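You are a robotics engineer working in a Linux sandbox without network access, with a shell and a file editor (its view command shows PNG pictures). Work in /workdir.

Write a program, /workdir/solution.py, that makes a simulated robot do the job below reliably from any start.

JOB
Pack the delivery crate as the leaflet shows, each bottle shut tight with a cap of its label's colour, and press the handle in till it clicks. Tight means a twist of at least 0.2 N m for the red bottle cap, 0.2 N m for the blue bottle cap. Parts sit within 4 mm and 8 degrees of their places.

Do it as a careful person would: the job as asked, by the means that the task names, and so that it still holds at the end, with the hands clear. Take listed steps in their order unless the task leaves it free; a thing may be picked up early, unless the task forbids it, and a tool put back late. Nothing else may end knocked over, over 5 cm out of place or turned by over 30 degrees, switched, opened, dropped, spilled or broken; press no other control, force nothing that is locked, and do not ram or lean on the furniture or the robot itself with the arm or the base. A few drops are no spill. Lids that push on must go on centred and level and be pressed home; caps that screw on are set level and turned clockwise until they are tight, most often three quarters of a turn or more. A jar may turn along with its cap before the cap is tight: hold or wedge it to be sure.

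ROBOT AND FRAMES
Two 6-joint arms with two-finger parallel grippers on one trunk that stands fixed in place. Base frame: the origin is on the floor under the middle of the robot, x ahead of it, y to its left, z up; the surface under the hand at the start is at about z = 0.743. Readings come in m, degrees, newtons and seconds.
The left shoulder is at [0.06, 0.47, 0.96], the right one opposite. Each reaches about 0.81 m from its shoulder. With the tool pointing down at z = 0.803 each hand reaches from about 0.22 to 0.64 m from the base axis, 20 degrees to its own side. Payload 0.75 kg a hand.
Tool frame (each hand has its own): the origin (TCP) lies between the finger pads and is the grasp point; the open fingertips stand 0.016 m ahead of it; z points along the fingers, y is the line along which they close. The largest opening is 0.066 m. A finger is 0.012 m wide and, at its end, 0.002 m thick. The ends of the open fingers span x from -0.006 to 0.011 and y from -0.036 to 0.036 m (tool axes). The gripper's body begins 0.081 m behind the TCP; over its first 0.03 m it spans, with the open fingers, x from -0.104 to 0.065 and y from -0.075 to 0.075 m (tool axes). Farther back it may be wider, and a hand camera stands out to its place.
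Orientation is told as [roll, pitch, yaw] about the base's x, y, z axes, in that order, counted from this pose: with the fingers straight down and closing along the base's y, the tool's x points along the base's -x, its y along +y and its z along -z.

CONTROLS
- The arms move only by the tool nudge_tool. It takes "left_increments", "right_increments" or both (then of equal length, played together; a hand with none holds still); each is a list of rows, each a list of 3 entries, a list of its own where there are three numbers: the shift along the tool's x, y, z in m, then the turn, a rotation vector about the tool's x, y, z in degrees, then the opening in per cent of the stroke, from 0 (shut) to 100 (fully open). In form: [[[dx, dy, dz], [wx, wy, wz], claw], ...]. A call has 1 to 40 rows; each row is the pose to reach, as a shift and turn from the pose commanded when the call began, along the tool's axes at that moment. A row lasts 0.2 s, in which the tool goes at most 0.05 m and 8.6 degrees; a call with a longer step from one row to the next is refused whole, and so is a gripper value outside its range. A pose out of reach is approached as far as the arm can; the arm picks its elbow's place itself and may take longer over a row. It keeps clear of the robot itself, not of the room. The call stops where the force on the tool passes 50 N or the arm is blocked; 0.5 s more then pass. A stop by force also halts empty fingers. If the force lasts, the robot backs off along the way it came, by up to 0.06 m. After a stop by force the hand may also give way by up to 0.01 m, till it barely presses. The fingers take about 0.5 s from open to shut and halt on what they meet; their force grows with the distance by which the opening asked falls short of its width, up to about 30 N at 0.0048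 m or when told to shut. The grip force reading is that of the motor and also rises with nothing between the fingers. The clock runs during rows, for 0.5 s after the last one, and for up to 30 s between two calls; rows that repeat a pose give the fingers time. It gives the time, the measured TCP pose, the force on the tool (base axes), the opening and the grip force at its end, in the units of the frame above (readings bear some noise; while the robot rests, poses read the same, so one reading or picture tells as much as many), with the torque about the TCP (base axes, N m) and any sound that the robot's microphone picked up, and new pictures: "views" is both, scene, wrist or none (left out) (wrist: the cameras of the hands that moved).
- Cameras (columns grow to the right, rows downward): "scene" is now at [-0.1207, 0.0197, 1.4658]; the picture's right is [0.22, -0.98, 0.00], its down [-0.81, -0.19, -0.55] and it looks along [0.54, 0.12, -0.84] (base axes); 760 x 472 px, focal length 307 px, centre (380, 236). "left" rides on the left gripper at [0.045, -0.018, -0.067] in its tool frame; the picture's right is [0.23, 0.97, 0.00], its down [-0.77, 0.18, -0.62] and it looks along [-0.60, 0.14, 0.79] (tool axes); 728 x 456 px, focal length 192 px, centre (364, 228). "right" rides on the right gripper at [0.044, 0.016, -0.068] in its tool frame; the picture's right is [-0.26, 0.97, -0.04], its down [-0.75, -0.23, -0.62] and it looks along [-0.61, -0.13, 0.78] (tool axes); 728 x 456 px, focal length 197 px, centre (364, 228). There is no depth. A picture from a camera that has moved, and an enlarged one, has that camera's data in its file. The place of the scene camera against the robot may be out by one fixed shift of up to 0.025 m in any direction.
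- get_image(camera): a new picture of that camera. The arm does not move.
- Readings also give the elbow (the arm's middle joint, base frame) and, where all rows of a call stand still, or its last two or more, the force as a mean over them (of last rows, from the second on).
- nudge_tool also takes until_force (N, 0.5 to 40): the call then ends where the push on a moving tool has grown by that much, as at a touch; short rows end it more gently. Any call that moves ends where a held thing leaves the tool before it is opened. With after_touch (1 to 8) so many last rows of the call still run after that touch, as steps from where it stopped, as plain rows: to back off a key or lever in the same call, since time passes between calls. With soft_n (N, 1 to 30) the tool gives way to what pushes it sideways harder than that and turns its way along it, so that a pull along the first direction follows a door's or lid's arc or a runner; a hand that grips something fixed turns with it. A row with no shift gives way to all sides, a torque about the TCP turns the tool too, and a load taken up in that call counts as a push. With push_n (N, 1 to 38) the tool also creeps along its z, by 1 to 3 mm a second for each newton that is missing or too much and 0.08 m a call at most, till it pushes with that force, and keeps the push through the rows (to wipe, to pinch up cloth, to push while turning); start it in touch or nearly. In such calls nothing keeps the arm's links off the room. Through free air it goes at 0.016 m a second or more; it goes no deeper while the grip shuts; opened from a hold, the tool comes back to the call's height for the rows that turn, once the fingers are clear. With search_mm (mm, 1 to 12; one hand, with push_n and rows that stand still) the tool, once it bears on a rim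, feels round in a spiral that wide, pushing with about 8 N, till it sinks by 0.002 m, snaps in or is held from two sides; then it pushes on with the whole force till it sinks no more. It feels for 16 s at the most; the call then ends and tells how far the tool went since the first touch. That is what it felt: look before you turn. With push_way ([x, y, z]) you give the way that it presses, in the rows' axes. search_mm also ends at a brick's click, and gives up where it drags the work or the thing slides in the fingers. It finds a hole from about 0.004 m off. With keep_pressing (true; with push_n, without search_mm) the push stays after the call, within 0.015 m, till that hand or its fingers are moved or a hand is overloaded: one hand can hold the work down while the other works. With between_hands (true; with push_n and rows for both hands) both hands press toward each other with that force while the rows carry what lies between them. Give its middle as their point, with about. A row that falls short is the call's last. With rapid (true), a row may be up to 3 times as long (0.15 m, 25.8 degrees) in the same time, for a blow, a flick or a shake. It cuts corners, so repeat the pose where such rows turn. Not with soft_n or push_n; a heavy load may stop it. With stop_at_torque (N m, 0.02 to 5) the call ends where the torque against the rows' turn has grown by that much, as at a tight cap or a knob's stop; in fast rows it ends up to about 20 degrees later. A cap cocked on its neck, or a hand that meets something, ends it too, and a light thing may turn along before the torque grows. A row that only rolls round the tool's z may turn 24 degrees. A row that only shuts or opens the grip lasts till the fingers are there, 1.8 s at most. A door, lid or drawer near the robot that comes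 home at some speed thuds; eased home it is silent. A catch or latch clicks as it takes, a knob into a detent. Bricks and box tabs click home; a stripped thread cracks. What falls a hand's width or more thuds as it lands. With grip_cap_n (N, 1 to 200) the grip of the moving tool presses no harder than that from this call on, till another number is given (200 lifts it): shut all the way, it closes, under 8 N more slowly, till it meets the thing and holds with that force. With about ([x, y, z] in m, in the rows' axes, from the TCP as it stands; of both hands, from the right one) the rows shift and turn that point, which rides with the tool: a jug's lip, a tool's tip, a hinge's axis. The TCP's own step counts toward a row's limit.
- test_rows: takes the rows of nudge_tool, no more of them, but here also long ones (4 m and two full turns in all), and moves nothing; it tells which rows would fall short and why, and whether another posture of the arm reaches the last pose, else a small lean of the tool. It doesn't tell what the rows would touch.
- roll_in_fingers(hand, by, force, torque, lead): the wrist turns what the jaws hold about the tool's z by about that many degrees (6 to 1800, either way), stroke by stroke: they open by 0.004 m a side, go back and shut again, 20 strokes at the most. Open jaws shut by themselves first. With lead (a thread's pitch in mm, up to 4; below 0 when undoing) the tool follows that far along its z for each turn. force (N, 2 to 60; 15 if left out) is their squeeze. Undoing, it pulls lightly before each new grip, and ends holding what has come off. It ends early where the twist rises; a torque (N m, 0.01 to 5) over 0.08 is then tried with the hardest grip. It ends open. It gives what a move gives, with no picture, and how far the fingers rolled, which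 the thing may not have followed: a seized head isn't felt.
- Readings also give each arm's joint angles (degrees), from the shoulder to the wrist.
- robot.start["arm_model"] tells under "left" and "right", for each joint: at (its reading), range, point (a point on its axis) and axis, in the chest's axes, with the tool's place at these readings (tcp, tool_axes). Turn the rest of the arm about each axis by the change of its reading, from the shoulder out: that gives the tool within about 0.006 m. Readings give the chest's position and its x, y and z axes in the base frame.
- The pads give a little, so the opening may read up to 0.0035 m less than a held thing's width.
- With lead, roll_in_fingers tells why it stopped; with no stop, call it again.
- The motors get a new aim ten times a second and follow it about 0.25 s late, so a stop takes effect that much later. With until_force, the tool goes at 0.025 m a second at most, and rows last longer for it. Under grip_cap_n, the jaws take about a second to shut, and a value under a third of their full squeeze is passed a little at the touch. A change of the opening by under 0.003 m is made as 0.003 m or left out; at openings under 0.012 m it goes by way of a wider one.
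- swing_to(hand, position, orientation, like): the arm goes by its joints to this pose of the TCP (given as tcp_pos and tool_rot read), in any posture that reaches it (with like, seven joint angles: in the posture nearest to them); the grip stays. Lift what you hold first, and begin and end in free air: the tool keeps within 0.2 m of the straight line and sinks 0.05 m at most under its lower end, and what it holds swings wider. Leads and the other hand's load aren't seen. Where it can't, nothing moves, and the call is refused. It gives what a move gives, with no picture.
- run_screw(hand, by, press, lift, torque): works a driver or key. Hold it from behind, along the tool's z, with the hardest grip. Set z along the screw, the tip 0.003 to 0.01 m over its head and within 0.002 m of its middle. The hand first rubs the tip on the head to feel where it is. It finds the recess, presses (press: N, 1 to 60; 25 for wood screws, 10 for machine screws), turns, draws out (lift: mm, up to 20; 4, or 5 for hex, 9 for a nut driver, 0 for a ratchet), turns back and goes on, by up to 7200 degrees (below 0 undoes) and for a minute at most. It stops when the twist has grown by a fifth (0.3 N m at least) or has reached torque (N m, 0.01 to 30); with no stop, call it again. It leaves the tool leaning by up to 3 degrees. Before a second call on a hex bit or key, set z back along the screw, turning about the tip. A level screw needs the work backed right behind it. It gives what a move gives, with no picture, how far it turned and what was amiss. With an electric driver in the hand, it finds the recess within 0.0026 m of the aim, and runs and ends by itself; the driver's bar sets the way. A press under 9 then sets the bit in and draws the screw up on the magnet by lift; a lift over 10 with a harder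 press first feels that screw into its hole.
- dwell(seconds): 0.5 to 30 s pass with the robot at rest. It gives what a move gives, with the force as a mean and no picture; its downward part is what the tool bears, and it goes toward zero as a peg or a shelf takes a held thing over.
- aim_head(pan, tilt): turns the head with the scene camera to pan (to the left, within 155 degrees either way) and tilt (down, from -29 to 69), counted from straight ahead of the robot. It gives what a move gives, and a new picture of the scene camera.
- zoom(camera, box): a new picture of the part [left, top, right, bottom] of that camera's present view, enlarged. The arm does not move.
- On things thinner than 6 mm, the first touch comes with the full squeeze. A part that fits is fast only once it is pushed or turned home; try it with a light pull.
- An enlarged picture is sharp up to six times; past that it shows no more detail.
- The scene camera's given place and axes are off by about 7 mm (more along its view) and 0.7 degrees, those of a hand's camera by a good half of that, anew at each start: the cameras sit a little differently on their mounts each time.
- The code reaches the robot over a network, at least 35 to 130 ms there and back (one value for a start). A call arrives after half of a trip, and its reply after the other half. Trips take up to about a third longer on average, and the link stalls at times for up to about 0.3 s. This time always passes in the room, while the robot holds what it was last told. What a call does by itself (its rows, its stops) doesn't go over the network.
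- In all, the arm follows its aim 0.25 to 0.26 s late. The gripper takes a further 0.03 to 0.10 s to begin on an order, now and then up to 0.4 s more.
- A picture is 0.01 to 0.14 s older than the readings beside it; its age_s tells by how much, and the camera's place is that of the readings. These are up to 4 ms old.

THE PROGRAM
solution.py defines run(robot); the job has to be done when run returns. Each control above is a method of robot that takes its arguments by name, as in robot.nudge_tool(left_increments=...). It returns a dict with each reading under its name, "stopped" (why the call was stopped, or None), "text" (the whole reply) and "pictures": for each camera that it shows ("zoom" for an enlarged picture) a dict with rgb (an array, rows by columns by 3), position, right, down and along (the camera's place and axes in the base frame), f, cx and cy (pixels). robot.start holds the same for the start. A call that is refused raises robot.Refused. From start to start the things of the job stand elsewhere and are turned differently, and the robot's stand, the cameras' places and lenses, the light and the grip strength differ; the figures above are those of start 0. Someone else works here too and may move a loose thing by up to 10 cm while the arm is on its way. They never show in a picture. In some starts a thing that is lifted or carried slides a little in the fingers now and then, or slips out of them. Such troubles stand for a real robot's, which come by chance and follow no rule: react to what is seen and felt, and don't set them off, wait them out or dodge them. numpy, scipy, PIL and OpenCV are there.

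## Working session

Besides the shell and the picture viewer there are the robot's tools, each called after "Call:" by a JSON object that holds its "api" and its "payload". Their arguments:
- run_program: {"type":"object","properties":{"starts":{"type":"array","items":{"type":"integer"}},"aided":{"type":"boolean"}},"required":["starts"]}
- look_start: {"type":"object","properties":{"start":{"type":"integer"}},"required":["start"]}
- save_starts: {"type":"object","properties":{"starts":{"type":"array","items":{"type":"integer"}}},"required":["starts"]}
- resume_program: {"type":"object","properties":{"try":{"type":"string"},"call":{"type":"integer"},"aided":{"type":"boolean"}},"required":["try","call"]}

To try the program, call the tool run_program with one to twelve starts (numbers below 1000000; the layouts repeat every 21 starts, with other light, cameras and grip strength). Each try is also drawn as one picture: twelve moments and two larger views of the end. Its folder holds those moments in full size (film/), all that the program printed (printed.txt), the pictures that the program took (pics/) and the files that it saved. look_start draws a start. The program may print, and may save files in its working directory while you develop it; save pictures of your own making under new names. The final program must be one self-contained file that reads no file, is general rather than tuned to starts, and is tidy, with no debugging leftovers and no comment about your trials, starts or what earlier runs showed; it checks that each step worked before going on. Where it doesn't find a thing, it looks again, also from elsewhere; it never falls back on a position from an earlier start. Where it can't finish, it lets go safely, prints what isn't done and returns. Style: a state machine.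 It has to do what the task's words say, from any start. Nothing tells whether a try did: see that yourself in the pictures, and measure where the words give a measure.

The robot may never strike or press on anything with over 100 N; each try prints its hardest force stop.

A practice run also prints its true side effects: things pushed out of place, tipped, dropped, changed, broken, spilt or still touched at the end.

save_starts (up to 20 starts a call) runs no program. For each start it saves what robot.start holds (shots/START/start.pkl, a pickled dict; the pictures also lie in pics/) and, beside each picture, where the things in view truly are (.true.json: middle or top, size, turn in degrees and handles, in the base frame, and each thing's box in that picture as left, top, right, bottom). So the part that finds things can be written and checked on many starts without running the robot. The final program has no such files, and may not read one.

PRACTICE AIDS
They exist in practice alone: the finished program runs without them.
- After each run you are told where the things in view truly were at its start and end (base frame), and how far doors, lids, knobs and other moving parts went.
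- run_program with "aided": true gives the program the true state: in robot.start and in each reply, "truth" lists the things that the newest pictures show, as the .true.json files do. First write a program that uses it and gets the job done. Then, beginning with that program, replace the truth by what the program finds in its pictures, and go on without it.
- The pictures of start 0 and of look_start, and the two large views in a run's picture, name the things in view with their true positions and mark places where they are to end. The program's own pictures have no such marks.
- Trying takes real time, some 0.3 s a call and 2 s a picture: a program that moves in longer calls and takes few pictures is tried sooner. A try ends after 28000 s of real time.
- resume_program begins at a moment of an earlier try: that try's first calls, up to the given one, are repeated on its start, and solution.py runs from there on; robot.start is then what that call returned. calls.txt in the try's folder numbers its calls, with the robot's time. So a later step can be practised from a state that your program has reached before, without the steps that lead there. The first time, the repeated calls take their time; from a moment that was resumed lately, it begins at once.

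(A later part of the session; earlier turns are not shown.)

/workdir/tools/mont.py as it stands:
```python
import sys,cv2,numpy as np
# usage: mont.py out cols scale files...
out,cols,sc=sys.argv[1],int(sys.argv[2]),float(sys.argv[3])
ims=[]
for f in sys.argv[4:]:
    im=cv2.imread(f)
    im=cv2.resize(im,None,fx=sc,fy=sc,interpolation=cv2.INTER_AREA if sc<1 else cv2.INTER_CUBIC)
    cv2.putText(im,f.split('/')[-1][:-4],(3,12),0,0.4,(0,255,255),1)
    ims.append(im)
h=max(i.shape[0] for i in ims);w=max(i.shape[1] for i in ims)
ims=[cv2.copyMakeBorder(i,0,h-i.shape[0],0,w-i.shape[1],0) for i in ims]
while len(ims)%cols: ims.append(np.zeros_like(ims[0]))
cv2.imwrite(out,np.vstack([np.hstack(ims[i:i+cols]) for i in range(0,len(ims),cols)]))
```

```bash
cd /workdir && cat src/workplace.py
```

```text
# ---------------------------------------------------------------- the workplace

WORK_SPACE = np.array(list(itertools.product((0.19, 0.75), (-0.40, 0.55), (0.73, 0.88))))
# Where the left hand looks around (the right one mirrors it): x, y, z, heading and tilt.
LOOKOUTS = ((0.30, 0.42, 1.02, -35, 0), (0.44, 0.38, 1.00, -105, 0), (0.45, 0.14, 1.00, -140, 0),
            (0.40, 0.04, 1.02, -40, 35), (0.29, 0.06, 1.00, 55, 0), (0.24, 0.24, 1.00, -10, 12))
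GROUND_GRID = np.stack(np.meshgrid(np.arange(0, 96), np.arange(-75, 76), indexing="ij"), axis=-1) * 0.01
UPRIGHT, ON_FACE, ON_SIDE = np.eye(3), rot(X * math.pi / 2), rot(Y * math.pi / 2)
LANDMARKS = {HANDLE: 1, ICE_PACK: 2, BOTTLE[BLUE]: 2, BOTTLE[RED]: 2, CAP[RED]: 2, CAP[BLUE]: 2}
SMALL_THINGS = ICE_PACK, *BOTTLE.values(), *CAP.values()
KIT = {CRATE: 1, **LANDMARKS, LONG_DIVIDER: 1, SHORT_DIVIDER: 2, STAND: 1}
HAND_SPREAD = loose(1.2 * MM, 0.25 * DEG)


class Workplace:
    """What stands where on the table, as the cameras tell it."""

    def __init__(self, rig):
        self.rig, self.table, self.crate, self.things = rig, Frame(pose(Z * 0.74)), None, []
        self.top, self.ground, self.last_seen = None, None, {}
        self.random = np.random.default_rng(0)

    def overview(self):
        """The scene camera's picture of the whole work space, and its four quarters enlarged."""
        box = self.rig.box_around(WORK_SPACE)
        size = (box[2:] - box[:2]) * 0.54
        corners = itertools.product(*zip(box[:2], box[2:] - size))
        return self.rig.shoot(box=box), [self.rig.shoot(box=np.r_[corner, corner + size]) for corner in corners]

    def tour(self, arm):
        """Take the hand from lookout to lookout, with a picture from each."""
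        side = np.sign(arm.shoulder[1])
        for x, y, z, heading, tilt in LOOKOUTS:
            T = pose((x, y * side, z), tool_axes(heading * side * DEG, tilt * DEG))
            arm.follow(arm.sweep(arm.q, joints_for(arm.shoulder, T)))
            yield self.rig.shoot(arm), arm.q
        arm.follow(arm.sweep(arm.q, arm.home))

    def survey(self):
        """Find everything, and learn how the cameras and arms truly stand."""
        rig = self.rig
        rig.aim_head(5, 50)
        for arm in [None] + rig.arms:
            rig.balance(arm, self.table.T[2, 3])
        overview, tiles = self.overview()
        self.learn(overview, tiles, {arm: list(self.tour(arm)) for arm in rig.arms})

    def learn(self, overview, tiles, tours):
        self.find_crate(overview, tiles)
        for shape in LANDMARKS:
            self.find(shape, overview, tiles, least=0.6)
        views = self.calibrate(tiles, tours)
        self.things = [t for t in self.things if t is self.crate or support(t, sharpest(views, t.middle), self.things)[0] > 0.4]
        for view in [overview] + views:
            for shape in KIT:
                self.find(shape, view, tiles + views)
        for thing in self.things[1:]:
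            share = support(thing, sharpest(tiles + views, thing.middle), self.things)[0]
            if share < 0.75 or thing.shape in DIVIDERS:
                self.things.remove(thing)
                for view in [overview] + sharpest(views, thing.middle, 2) * (share < 0.75):
                    self.find(thing.shape, view, tiles + views, share)
                self.things += [thing] * (thing.shape in self.missing())
        self.map_ground([overview] + views)
        return views

    def find_crate(self, view, pictures):
        crates = [crate for _, crate in hunt(CRATE, UPRIGHT, 1.0, self.table, view, pictures, [])[:3]]
        for crate in crates:
            fit(pictures, [crate], [Unknown(crate, sliding(0.01, 6 * DEG)), UnknownScale([crate], 0.05)], [], (8, 6, 4, 3, 2, 1))
        crates = [crate for crate in crates if support(crate, pictures, [])[0] > 0.5]
        if not crates:
            raise Setback("the crate is not in sight")
        self.crate = max(crates, key=lambda crate: support(crate, pictures, [])[0])
        self.things = [self.crate]

    def all_of(self, shape):
        return [thing for thing in self.things if thing.shape is shape]

    def missing(self):
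        return [shape for shape, count in KIT.items() for _ in range(count - len(self.all_of(shape)))]

    def find(self, shape, view, pictures, least=0.45):
        """Add the missing things of a shape that the view leads to."""
        while shape in self.missing():
            found = hunt(shape, ON_FACE if shape is HANDLE else UPRIGHT, self.crate.scale, self.table, view, pictures, self.things)
            found = [(share, body) for share, body in found if share > least and self.has_room(body)]
            if not found:
                return
            self.things.append(max(found, key=lambda item: item[0])[1])

    def glance(self):
        """A picture from each camera, where it is."""
        return [self.rig.shoot(box=self.rig.box_around(WORK_SPACE))] + [self.steadied(self.rig.shoot(arm)) for arm in self.rig.arms]

    def take_stock(self, views):
        """Check that the things on the table stand where they stood, and strike off those that are gone."""
        for thing in [thing for thing in self.things if thing.parent is self.table]:
            share, length = support(thing, views, self.things)
            if length > 20 and share < 0.55:
                closer = [self.close_up(None, thing)] + sharpest([view for view in views if view.eye.parent], thing.middle, 3)
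                if thing is self.crate:
                    self.track_crate(closer)
                elif self.refit(thing, sliding(4 * MM, 5 * DEG), closer) < 0.4 and support(thing, closer, self.things)[1] > 30:
                    self.lose(thing)

    def lose(self, thing):
        self.last_seen[thing.shape] = thing.middle
        self.things.remove(thing)

    def track_crate(self, pictures):
        """Follow the crate if it has been pushed or turned."""
        for spread in (sliding(5 * MM, 4 * DEG), sliding(0.02, 8 * DEG)):
            share, length = support(self.crate, pictures, self.things)
            if length > 100 and share < 0.5:
                self.refit(self.crate, spread, pictures)

    def search(self, effort):
        """Seek the missing things: at first from where the cameras are, with more effort from the lookouts and less strictly."""
        overview, tiles = self.overview()
        tours = [self.tour(arm) if effort % 2 else [(self.rig.shoot(arm), arm.q)] for arm in self.rig.arms]
        views = [self.steadied(view) for tour in tours for view, _ in tour]
        self.take_stock(tiles + views)
        missing = self.missing()
        for shape in missing:
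            self.rummage(shape, tiles + views, 0.4 + 0.23 * 0.6 ** effort)
        if effort % 2 and self.missing() != missing:
            self.map_ground([overview] + views)

    def leads(self, shape, clues):
        """Some spots where a shape's colour shows unaccounted for, those near where it was last seen first."""
        heights = self.table.T[2, 3] + np.array([4, 12, 25, 40, 60, 80, 100, 120, 145]) * MM
        grid = np.array([(x, y, z) for x, y in GROUND_GRID[ndimage.binary_closing(self.top, iterations=6)] for z in heights])
        votes = np.array([clue.at(grid, shape.colour) for clue in clues])
        promise = votes.sum(0) / (np.count_nonzero(votes, axis=0) + 2) * np.where(self.above_ground(grid) > 0, 1, 0.3)
        if shape in self.last_seen:
            promise *= 0.25 + 0.75 * np.exp(-((grid - self.last_seen[shape]) ** 2).sum(1) / 0.2 ** 2)
        while promise.max() > 0.08:
            near = np.linalg.norm(grid - grid[promise.argmax()], axis=1) < 0.015 + min(0.04, shape.radius)
            yield np.average(grid[near], 0, np.maximum(promise[near], 0) ** 3)
            promise[near] = 0

    def rummage(self, shape, pictures, least):
        """Add a thing that may have fallen any way."""
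        def tried(T, flat):
            body = Body(shape, inverse(self.table.T) @ T, self.table, self.crate.scale)
            return self.settle(body, witnesses[-5:], flat), body

        clues, found = {picture: Clues(picture, shape, self.things) for picture in pictures}, [(least, None)]
        for spot in itertools.islice(self.leads(shape, clues.values()), 5):
            witnesses, trials = sharpest(pictures, spot, 7), []
            for rest in (UPRIGHT, ON_FACE, ON_SIDE, None, None) * (len(witnesses) > 1):
                T = tumble(shape, self.crate.scale, rest, self.table.T[2, 3], spot, [clues[p] for p in witnesses], self.things, self.random)
                trials += [tried(T @ upright(0, 0, 0, turn), rest is not None) for turn in (0, math.pi / 4)[:1 + (shape.symmetry == 4)]]
            for k in range(8 * bool(trials)):
                trials.sort(key=lambda trial: -trial[0])
                if 0.35 < trials[0][0] < 0.68:
                    body, step = trials[k % 2][1], self.random.normal(size=6) * loose(7 * MM, 8 * DEG)
                    trials.append(tried(nudged(pose(body.middle), step) @ shifted(body.pose, -body.middle), False))
            found = sorted(found + trials, key=lambda trial: -trial[0])
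            if found[0][0] > max(least, 0.62):
                break
        self.things += filter(None, found[0][1:])

    def settle(self, body, pictures, flat=True):
        """Fit a body that was just found, whichever end up suits the pictures better. Gives how likely it is to lie so."""
        spread, trials = sliding(4 * MM, 6 * DEG, 2 * MM) if flat else loose(4 * MM, 6 * DEG), []
        for _ in range(2):
            seek(body, spread * loose(1.7, 1), pictures, [body], self.things, 600, body.middle)
            fit(pictures, [body], [Unknown(body, spread, body.middle)], self.things, (4, 3, 2, 1), 200)
            share, length = support(body, pictures, self.things)
            cue = -hollowness(body, pictures) if body.shape in CAP.values() else gain(body, pictures, self.things)
            trials.append((share * length / (length + 15), cue, body.T))
            body.T = body.T @ pose(2 * body.shape.middle * body.scale, rot(X * math.pi))
        share, _, body.T = max(trials, key=lambda trial: trial[abs(trials[0][0] - trials[1][0]) < 0.1])
        height, core = body.skin[:, 2].min() - self.table.T[2, 3], body.point(body.shape.core)
        gap = min(min(body.gap(thing), 3 * thing.distance(core).min()) for thing in self.things)
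        afloat, buried = min(gap, height if flat else gap) > 5 * MM, self.above_ground(body.middle[None])[0] < 0
        return share - 0.05 * (not flat) - 0.15 * (afloat or buried) + 20 * min(0, height + 3 * MM, gap + 4 * MM)

    def steadied(self, view):
        """A hand's view, with the hand fitted to the things that it shows."""
        things = [thing for thing in self.things if thing.rides_on(self.table)]
        fit([view], things, [Unknown(view.eye.parent, HAND_SPREAD)], self.things, (4, 2, 1), 100)
        return view

    def has_room(self, body):
        return not any(body.overlaps(thing) for thing in self.things if {thing.shape, body.shape} - set(DIVIDERS) != {STAND})

    def locate_camera(self, arm, views):
        """Find the hand camera's place from the fingers, which alone stay sharp in a blend of its views."""
        blend = {**self.rig.lenses[arm.side], "rgb": np.mean([view.rgb / view.level for view in views], axis=0) * 130}
        picture, fingers = Picture(blend, arm.eye, 1, []), arm.parts()[:2]
        seek(arm.eye, loose(3 * MM, 0), [picture], fingers, fingers)
        fit([picture], fingers, [Unknown(arm.eye, loose(4 * MM, 0.2 * DEG))], fingers, (4, 2, 1, 1))
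        arm.mount = arm.eye.T
        for view in views:
            view.eye.T = arm.mount

    def agreement(self, picture):
        outlines = [Outline(thing, picture, self.things, 150) for thing in self.things]
        return sum(o.agreement() * o.length for o in outlines) / (sum(o.length for o in outlines) + 20)

    def align(self, view):
        """Move a view's hand till the things lie where the view shows them; tells whether they do."""
        hand, start = view.eye.parent, view.eye.parent.T
        for shift, count in ((0.012, 1200), (0.02, 4000)):
            hand.T = start
            seek(hand, loose(shift, 3 * DEG), [view], self.things, self.things, count, apply(start, -HAND * Z))
            fit([view], self.things, [Unknown(hand, loose(0.015, 3 * DEG))], self.things, (6, 4, 2, 1), 150)
            if self.agreement(view) > 0.5:
                return True
        return False

    def calibrate(self, tiles, tours):
        """Fit the arms' errors, the scene camera, the table and the things to all views at once."""
        rig, views, linkages, offsets = self.rig, [], [], []
        for arm, tour in tours.items():
            self.locate_camera(arm, [view for view, _ in tour])
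            tour = [(view, q) for view, q in tour if self.align(view)]
            if len(tour) < 3:
                raise Setback(f"the {arm.side} hand's views do not match the scene")
            views += [view for view, _ in tour]
            linkages.append(UnknownLinkage(arm.linkage, [(view.eye.parent, q) for view, q in tour]))
            offsets += [apply(arm.tool(q), -HAND * Z) - apply(view.eye.parent.T, -HAND * Z) for view, q in tour]
        for frame in [rig.head, self.table] + [view.eye.parent for view in views]:
            frame.T = shifted(frame.T, np.median(offsets, axis=0))
        for linkage in linkages:
            linkage.follow_hands()
        wobbles = [Unknown(view.eye, loose(0.4 * MM, 0.1 * DEG)) for view in views]
        for reaches in ((8, 6, 4), (3, 2, 1, 1)):
            unknowns = [Unknown(rig.head, loose(0.015, 1 * DEG)), Unknown(self.table, np.r_[0.01 * Z, 0, 0, 0]),
                        UnknownScale(self.things, 0.02)] + [Unknown(thing, sliding(5 * MM, 3 * DEG)) for thing in self.things]
            fit(tiles + views, self.things, unknowns + linkages + wobbles, self.things, reaches, 120)
        for arm in rig.arms:
            arm.hand.T = arm.tool(arm.q)
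        return views

    def map_ground(self, views):
        """Note how high the strange things reach: those that hide the table and are no part of the kit."""
        def sights(places, height):
            points = np.c_[places, np.full(len(places), self.table.T[2, 3] + height)]
            green, strange = np.zeros((2, len(points)), int)
            for view in views:
                eye, (pixels, depth) = view.eye.pose[:3, 3], view.project(points)
                rows = np.flatnonzero(view.contains(pixels) & (depth > 0.05) & (unit(points - eye)[:, 2] < -0.3))
                rows = rows[cast(eye, points[rows] - eye, self.things + view.robot_parts)[1] < 0]
                off_green = view.outside_of(GREEN, pixels[rows])
                green[rows] += off_green < -1
                strange[rows] += off_green > 1
            return green, strange

        places = GROUND_GRID.reshape(-1, 2)
        green, strange = sights(places, 0)
        self.top = ndimage.binary_fill_holes(ndimage.binary_opening(green.reshape(GROUND_GRID.shape[:2]) > 0))
        beyond_edge = self.top.cumsum(0).ravel() > 0
        covered = np.flatnonzero((strange > 4 * green) & (beyond_edge | (np.abs(places[:, 1]) > 0.58)))
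        heights = np.zeros(len(places))
        for height in np.arange(0.015, 0.3, 0.015):
            heights[covered] = height
            green, strange = sights(places[covered], height)
            covered = covered[strange > 6 * green]
        self.ground = ndimage.grey_opening(heights.reshape(self.top.shape), 3)

    def cells(self, points):
        return np.round((points[..., :2] - GROUND_GRID[0, 0]) / 0.01).astype(np.int32).clip(0, np.array(self.ground.shape, np.int32) - 1)

    def above_ground(self, points):
        return points[:, 2] - self.table.T[2, 3] - self.ground[tuple(self.cells(points).T)]

    def free_spots(self, thing, point, around, count=150):
        """Frames for a thing on the table, lying as now or upright, with a point of it around there; and their tolls."""
        taken = np.uint8(~self.top | (self.ground > 0) | (GROUND_GRID[..., 0] < 0.2))
        for other in self.things:
            if other is not thing:
                cv2.fillConvexPoly(taken, cv2.convexHull(self.cells(other.skin)[:, ::-1].copy()), 1)
        room, random = ndimage.distance_transform_edt(1 - taken) * 0.01, np.random.default_rng(0)
        rests, spots, tolls = [self.laid_down(thing)], [], []
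        rests += [pose(Z * self.table.T[2, 3])] * (thing.shape in SMALL_THINGS and lean_of(rests[0]) > 1)
        for k, rest in enumerate(rests, 1):
            rest = shifted(rest, -apply(rest, point * thing.scale) * (1, 1, 0))
            for x, y, yaw in random.normal((*around, 0), (0.09, 0.1, 9), (8000, 3)):
                T = upright(x, y, 0, yaw) @ rest
                gap = room[tuple(self.cells(apply(T, thing.shape.skin[::3] * thing.scale)).T)].min()
                if gap > 0.015 and len(spots) < k * count:
                    spots.append(Frame(inverse(self.table.T) @ T, self.table))
                    tolls.append(3 * math.exp(-gap / 0.025) + 2 * (k < len(rests)))
        return spots, np.array(tolls)

    def strays(self):
        """The loose things that lie in or over the crate."""
        def is_over(thing):
            return (np.abs(apply(inverse(self.crate.pose), thing.skin)[:, :2]) < np.array([78, 61]) * MM * thing.scale).all(1).any()

        return [thing for thing in self.things if thing.parent is self.table and thing.shape not in (CRATE, STAND) and is_over(thing)]

    def crate_shifts(self):
        """The free frames near the crate's own in which it stays within easy reach."""
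        def remoteness(body):
            return min(norm((body.middle - arm.shoulder)[:2]) for arm in self.rig.arms)

        shifts = [rot(Z * heading * DEG) @ X * distance * MM for heading in range(0, 360, 15) for distance in range(10, 41, 10)]
        spots = [Body(CRATE, shifted(self.crate.T, shift), self.table, self.crate.scale) for shift in shifts]
        return [spot for spot in spots if remoteness(spot) < max(0.57, remoteness(self.crate)) and self.above_ground(spot.skin).min() > -MM
                and min(spot.gap(thing) for thing in self.obstacles(self.crate)) > 8 * MM]

    def laid_down(self, thing):
        """The nearest pose in which a thing rests flat on the table."""
        T = thing.pose
        k = np.abs(T[2, :3]).argmax()
        up = T[:3, k] * np.sign(T[2, k])
        R = rot(unit(np.cross(up, Z)) * math.acos(min(1.0, up[2]))) @ T[:3, :3]
        x, y, _ = thing.middle - R @ thing.shape.middle * thing.scale
        return pose((x, y, self.table.T[2, 3] - (thing.shape.corners @ R[2]).min() * thing.scale), R)

    def clearance(self, movers, obstacles, far=0.02):
        """The least gap between some bodies and the obstacles or the ground."""
        gaps = [self.above_ground(mover.skin).min() for mover in movers]
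        middles, radii = np.array([o.middle for o in obstacles]), np.array([o.radius for o in obstacles])
        for mover in movers if min(gaps) > 0 else ():
            near = np.linalg.norm(middles - mover.middle, axis=1) < radii + mover.radius + far
            gaps += [mover.gap(obstacle, far) for obstacle in itertools.compress(obstacles, near)]
        return min(gaps + [far])

    def obstacles(self, *ignored):
        return [thing for thing in self.things if thing not in ignored] + [self.rig.platform]

    def close_up(self, watcher, *things):
        points = np.vstack([thing.point(thing.shape.corners) + 0.02 * way for thing in things for way in (X, -X, Y, -Y)])
        return self.rig.shoot(watcher, self.rig.box_around(points, watcher))

    def look(self, arm, *things):
        """Pictures from the two other cameras, enlarged on these things, and from the hand's own."""
        return [self.close_up(watcher, *things) for watcher in (None, self.rig.other(arm))] + [self.rig.shoot(arm)]

    def freedom(self, thing, spread):
        """A spread in base axes and its pivot; that of a held thing is given in its hand's axes, about the pads."""
        for arm in self.rig.arms:
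            if thing is arm.load:
                return np.kron(np.eye(2), arm.hand.T[:3, :3]) * spread, apply(arm.hand.T, PAD)
        return np.diag(spread), thing.middle

    def refit(self, thing, spread, pictures):
        """Fit a thing to the pictures, seeking it farther around if need be. Gives how well they bear it out."""
        def rated(handicap):
            share, length = support(thing, pictures, self.things)
            return share - handicap * (1 + 60 / (length + 1)), share, thing.T

        def fitted(start, handicap):
            for reaches in ((4, 2, 1, 1), (1.5, 1, 1)):
                thing.T = start
                fit(pictures, [thing], [Unknown(thing, *self.freedom(thing, spread))], self.things, reaches, 250)
                yield rated(handicap)

        trials = [rated(0.01), *fitted(thing.T, 0)]
        for doubtful, width in ((0.75, 2.5), (0.5, 5)):
            if max(share for _, share, _ in trials) < doubtful:
                thing.T = trials[0][2]
                wide, pivot = self.freedom(thing, width * spread)
                seek(thing, wide, pictures, [thing], self.things, round(320 * width), pivot)
                trials += [trial for trial in fitted(thing.T, 0.032 * width) if trial[1] > 0.52]
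        _, share, thing.T = max(trials, key=lambda trial: trial[0])
        return share

    def sight(self, arm, thing, spread, *beside):
        """Look at a thing: fit the hands to the things around it, then the thing itself. Gives how well it shows."""
        def borne_out(bodies):
            return sum(math.prod(support(body, pictures, self.things)) for body in bodies)

        def fit_with_hands(bodies, unknowns, reaches, witnesses):
            """A fit that is taken back where it suits the witnesses less, or puts a hand farther off than its joints can err."""
            before, least = [(unknown, unknown.value) for unknown in hands + unknowns], 0.85 * borne_out(witnesses)
            fit(pictures, bodies, hands + unknowns, self.things, reaches, 200)
            if max(norm(hand.value) for hand in hands) > 5 or borne_out(witnesses) < least:
                for unknown, value in before:
                    unknown.set(value)

        pictures = self.look(arm, thing, *beside)
        if beside:
            self.track_crate(pictures[:2])
        around = [other for other in self.things if other is not thing and other.rides_on(self.table) and other.shape not in DIVIDERS]
        around = sorted(around, key=lambda other: norm(other.middle - thing.middle) - 2 * other.radius)[:6]
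        hands = [Unknown(picture.eye.parent, HAND_SPREAD) for picture in pictures if picture.eye.parent]
        places = [Unknown(other, sliding(2 * MM, 1 * DEG) if other in beside else sliding(0.4 * MM, 0.4 * DEG))
                  for other in around if other.parent is self.table]
        fit_with_hands(around, places, (4, 2, 1), around)
        if self.refit(thing, spread, pictures) > 0.45:
            fit_with_hands(around + [thing], places + [Unknown(thing, *self.freedom(thing, 0.5 * spread))], (2, 1.5, 1), [thing])
        arm.trim = inverse(arm.linkage.tool(arm.q)) @ arm.hand.T
        return support(thing, pictures, self.things)[0]
```

```bash
cd /workdir && P=runs/048_start4212/pics; python3 tools/mont.py tmp/n2.jpg 3 0.6 $(ls $P | grep png | awk -F_ -v p=$P '$1>=324 && $1<=353 {print p"/"$0}')
```

```text
(no output)
```

View /workdir/tmp/n2.jpg

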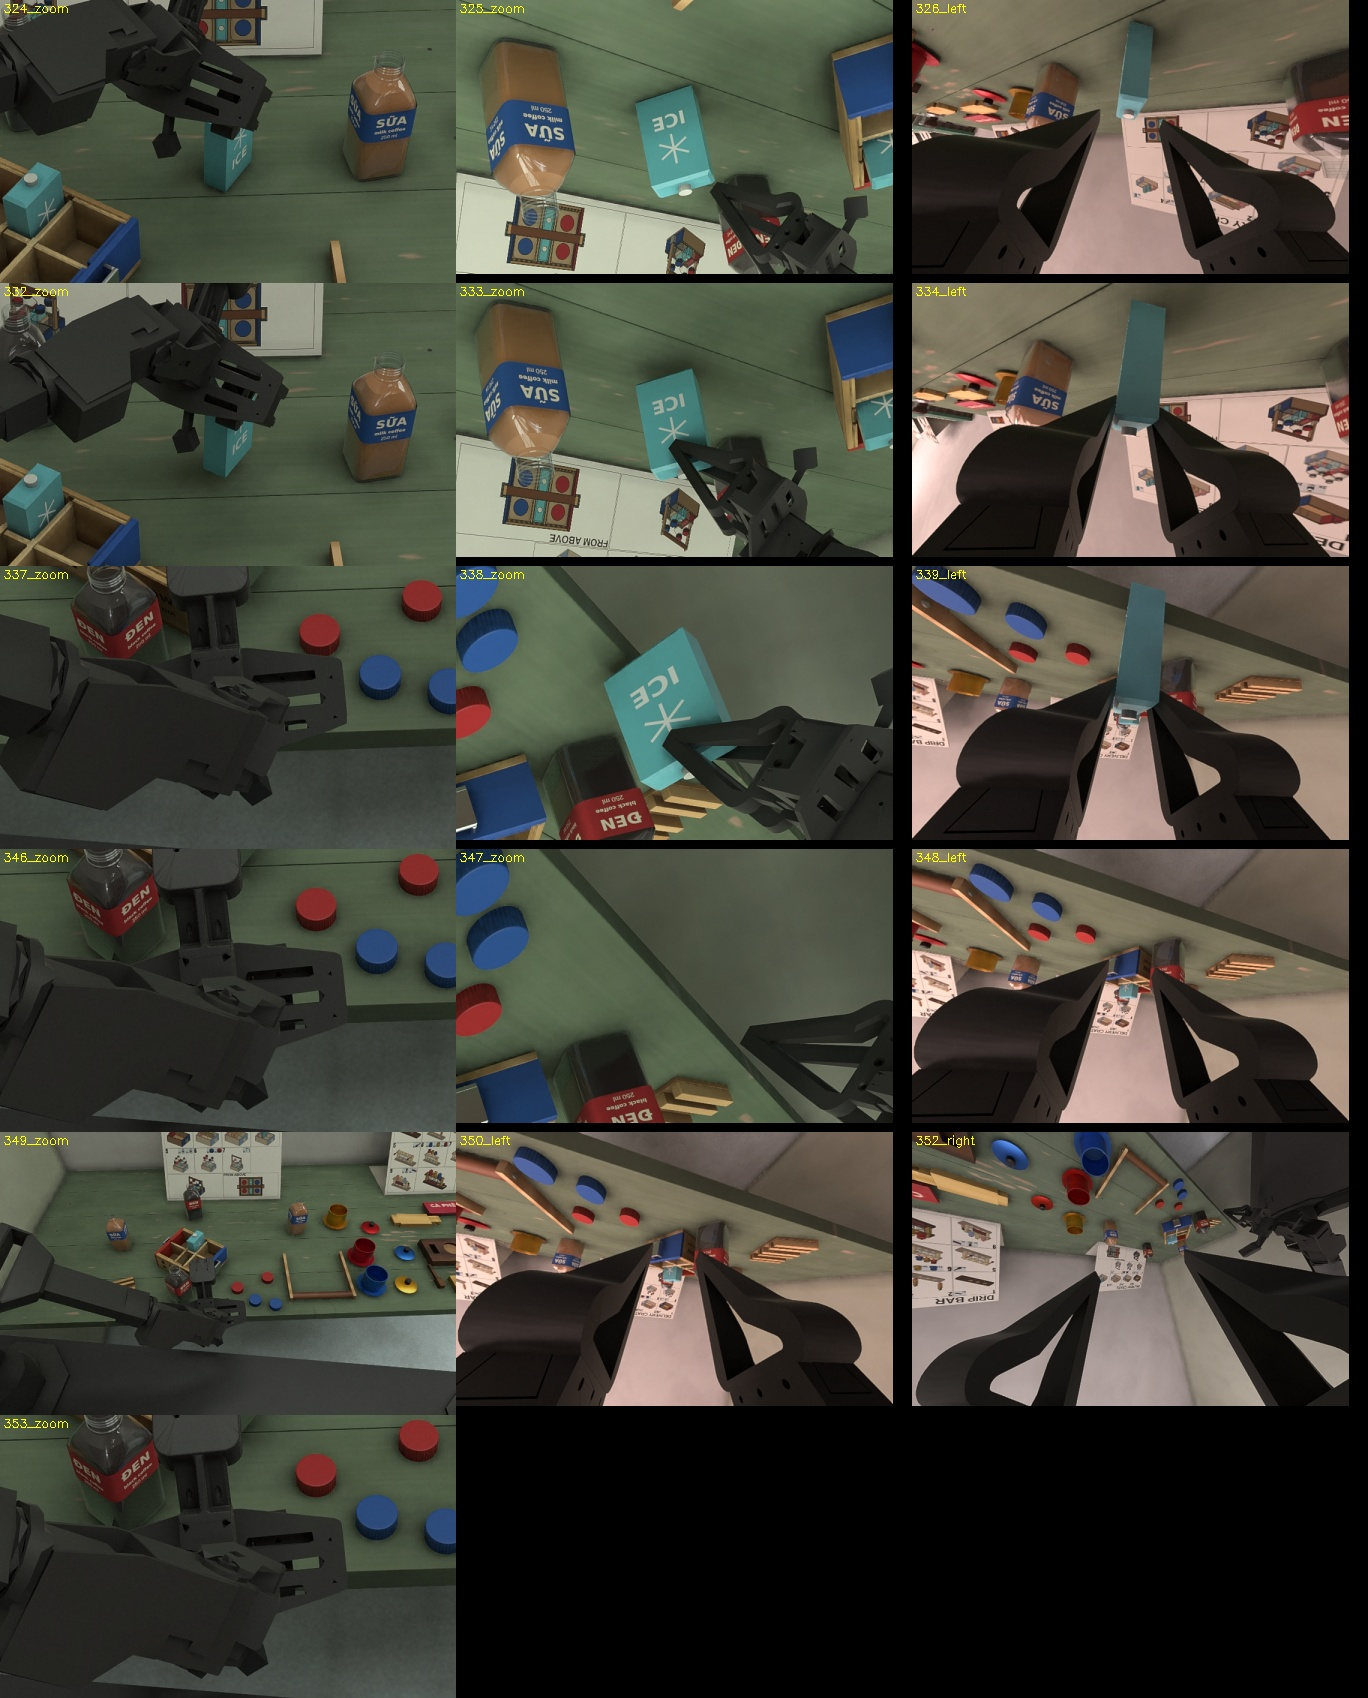

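```bash
cd /workdir; awk '$2>310 && $2<480' runs/048_start4218/calls.txt | awk '{printf "%s:%s:%s ", $1,$2,substr($4,1,4)}'; echo; ls runs/048_start4218/pics | grep png | awk -F_ '$1>=290 && $1<=440' | sed 's/.png//' | tr '\n' ' '
```

```text
254:311.7:nudg 255:312.7:nudg 256:314.3:nudg 257:315.4:dwel 258:315.5:zoom 259:315.6:zoom 260:315.7:get_ 261:316.7:zoom 262:316.8:get_ 263:317.1:get_ 264:323.5:nudg 265:324.6:nudg 266:325.4:swin 267:329.9:nudg 268:331.0:dwel 269:331.1:zoom 270:331.2:zoom 271:331.3:get_ 272:333.6:nudg 273:335.3:nudg 274:336.5:nudg 275:337.6:dwel 276:337.7:zoom 277:337.8:zoom 278:337.9:get_ 279:345.1:nudg 280:346.2:dwel 281:346.3:zoom 282:346.6:zoom 283:346.7:get_ 284:349.7:nudg 285:354.9:nudg 286:360.1:nudg 287:365.0:nudg 288:365.9:nudg 289:367.1:nudg 290:368.7:nudg 291:369.8:dwel 292:369.9:zoom 293:369.9:zoom 294:370.1:get_ 295:371.1:zoom 296:371.2:get_ 297:371.4:get_ 298:371.7:zoom 299:372.5:zoom 300:378.5:nudg 301:379.7:nudg 302:380.8:dwel 303:380.8:zoom 304:380.9:zoom 305:381.0:zoom 306:381.1:zoom 307:381.2:zoom 308:381.3:get_ 309:381.4:get_ 310:385.5:zoom 311:385.6:get_ 312:385.8:get_ 313:389.4:swin 314:394.2:nudg 315:395.3:dwel 316:395.4:zoom 317:395.5:zoom 318:395.6:get_ 319:398.1:nudg 320:399.3:nudg 321:400.5:nudg 322:401.6:dwel 323:401.6:zoom 324:401.8:zoom 325:401.9:get_ 326:407.2:nudg 327:411.9:nudg 328:412.7:swin 329:413.7:nudg 330:417.8:nudg 331:418.8:dwel 332:418.9:zoom 333:419.0:zoom 334:419.1:get_ 335:420.7:nudg 336:422.3:nudg 337:423.1:nudg 338:424.3:nudg 339:425.9:nudg 340:427.0:dwel 341:427.1:zoom 342:427.2:zoom 343:427.3:get_ 344:427.8:zoom 345:427.9:get_ 346:428.1:get_ 347:428.4:zoom 348:435.4:nudg 349:436.6:nudg 350:437.7:dwel 351:437.8:zoom 352:437.9:zoom 353:438.0:zoom 354:438.1:zoom 355:438.2:zoom 356:438.3:get_ 357:438.4:get_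 358:443.1:zoom 359:443.2:get_ 360:443.4:get_ 361:446.6:swin 362:449.4:nudg 363:450.5:dwel 364:450.6:zoom 365:450.7:zoom 366:450.8:get_ 367:453.2:nudg 368:454.4:nudg 369:455.6:nudg 370:456.7:dwel 371:456.8:zoom 372:456.9:zoom 373:457.0:get_ 374:460.2:nudg 375:461.3:dwel 376:461.4:zoom 377:461.5:zoom 378:461.6:get_ 379:463.4:nudg 380:465.1:nudg 381:465.9:nudg 382:467.1:nudg 383:468.7:nudg 384:469.8:dwel 385:469.9:zoom 386:469.9:zoom 387:470.0:get_ 388:470.5:zoom 389:470.6:get_ 390:470.9:get_ 391:476.6:nudg 392:477.8:nudg 393:478.6:swin 
290_zoom 291_left 292_right 299_zoom 300_zoom 301_right 306_zoom 307_zoom 308_right 311_zoom 312_zoom 313_right 324_zoom 325_zoom 326_right 327_zoom 328_left 329_right 330_zoom 331_zoom 335_zoom 336_zoom 337_zoom 338_zoom 339_zoom 340_left 341_right 342_zoom 343_left 344_right 349_zoom 350_zoom 351_right 356_zoom 357_zoom 358_right 366_zoom 367_zoom 368_right 375_zoom 376_zoom 377_right 378_zoom 379_left 380_right 381_zoom 386_zoom 387_zoom 388_zoom 389_zoom 390_zoom 391_left 392_right 393_zoom 394_left 395_right 399_zoom 400_zoom 401_right 406_zoom 407_zoom 408_right 412_zoom 413_zoom 414_right 421_zoom 422_zoom 423_right 424_zoom 425_left 426_right 433_zoom 434_zoom 435_left 440_zoom 
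```

```bash
cd /workdir && P=runs/048_start4218/pics; python3 tools/mont.py tmp/n3.jpg 3 0.6 $(for n in 290_zoom 306_zoom 308_right 311_zoom 312_zoom 313_right 324_zoom 327_zoom 335_zoom 366_zoom 368_right 378_zoom 386_zoom 412_zoom 414_right; do echo $P/$n.png; done)
```

```text
(no output)
```

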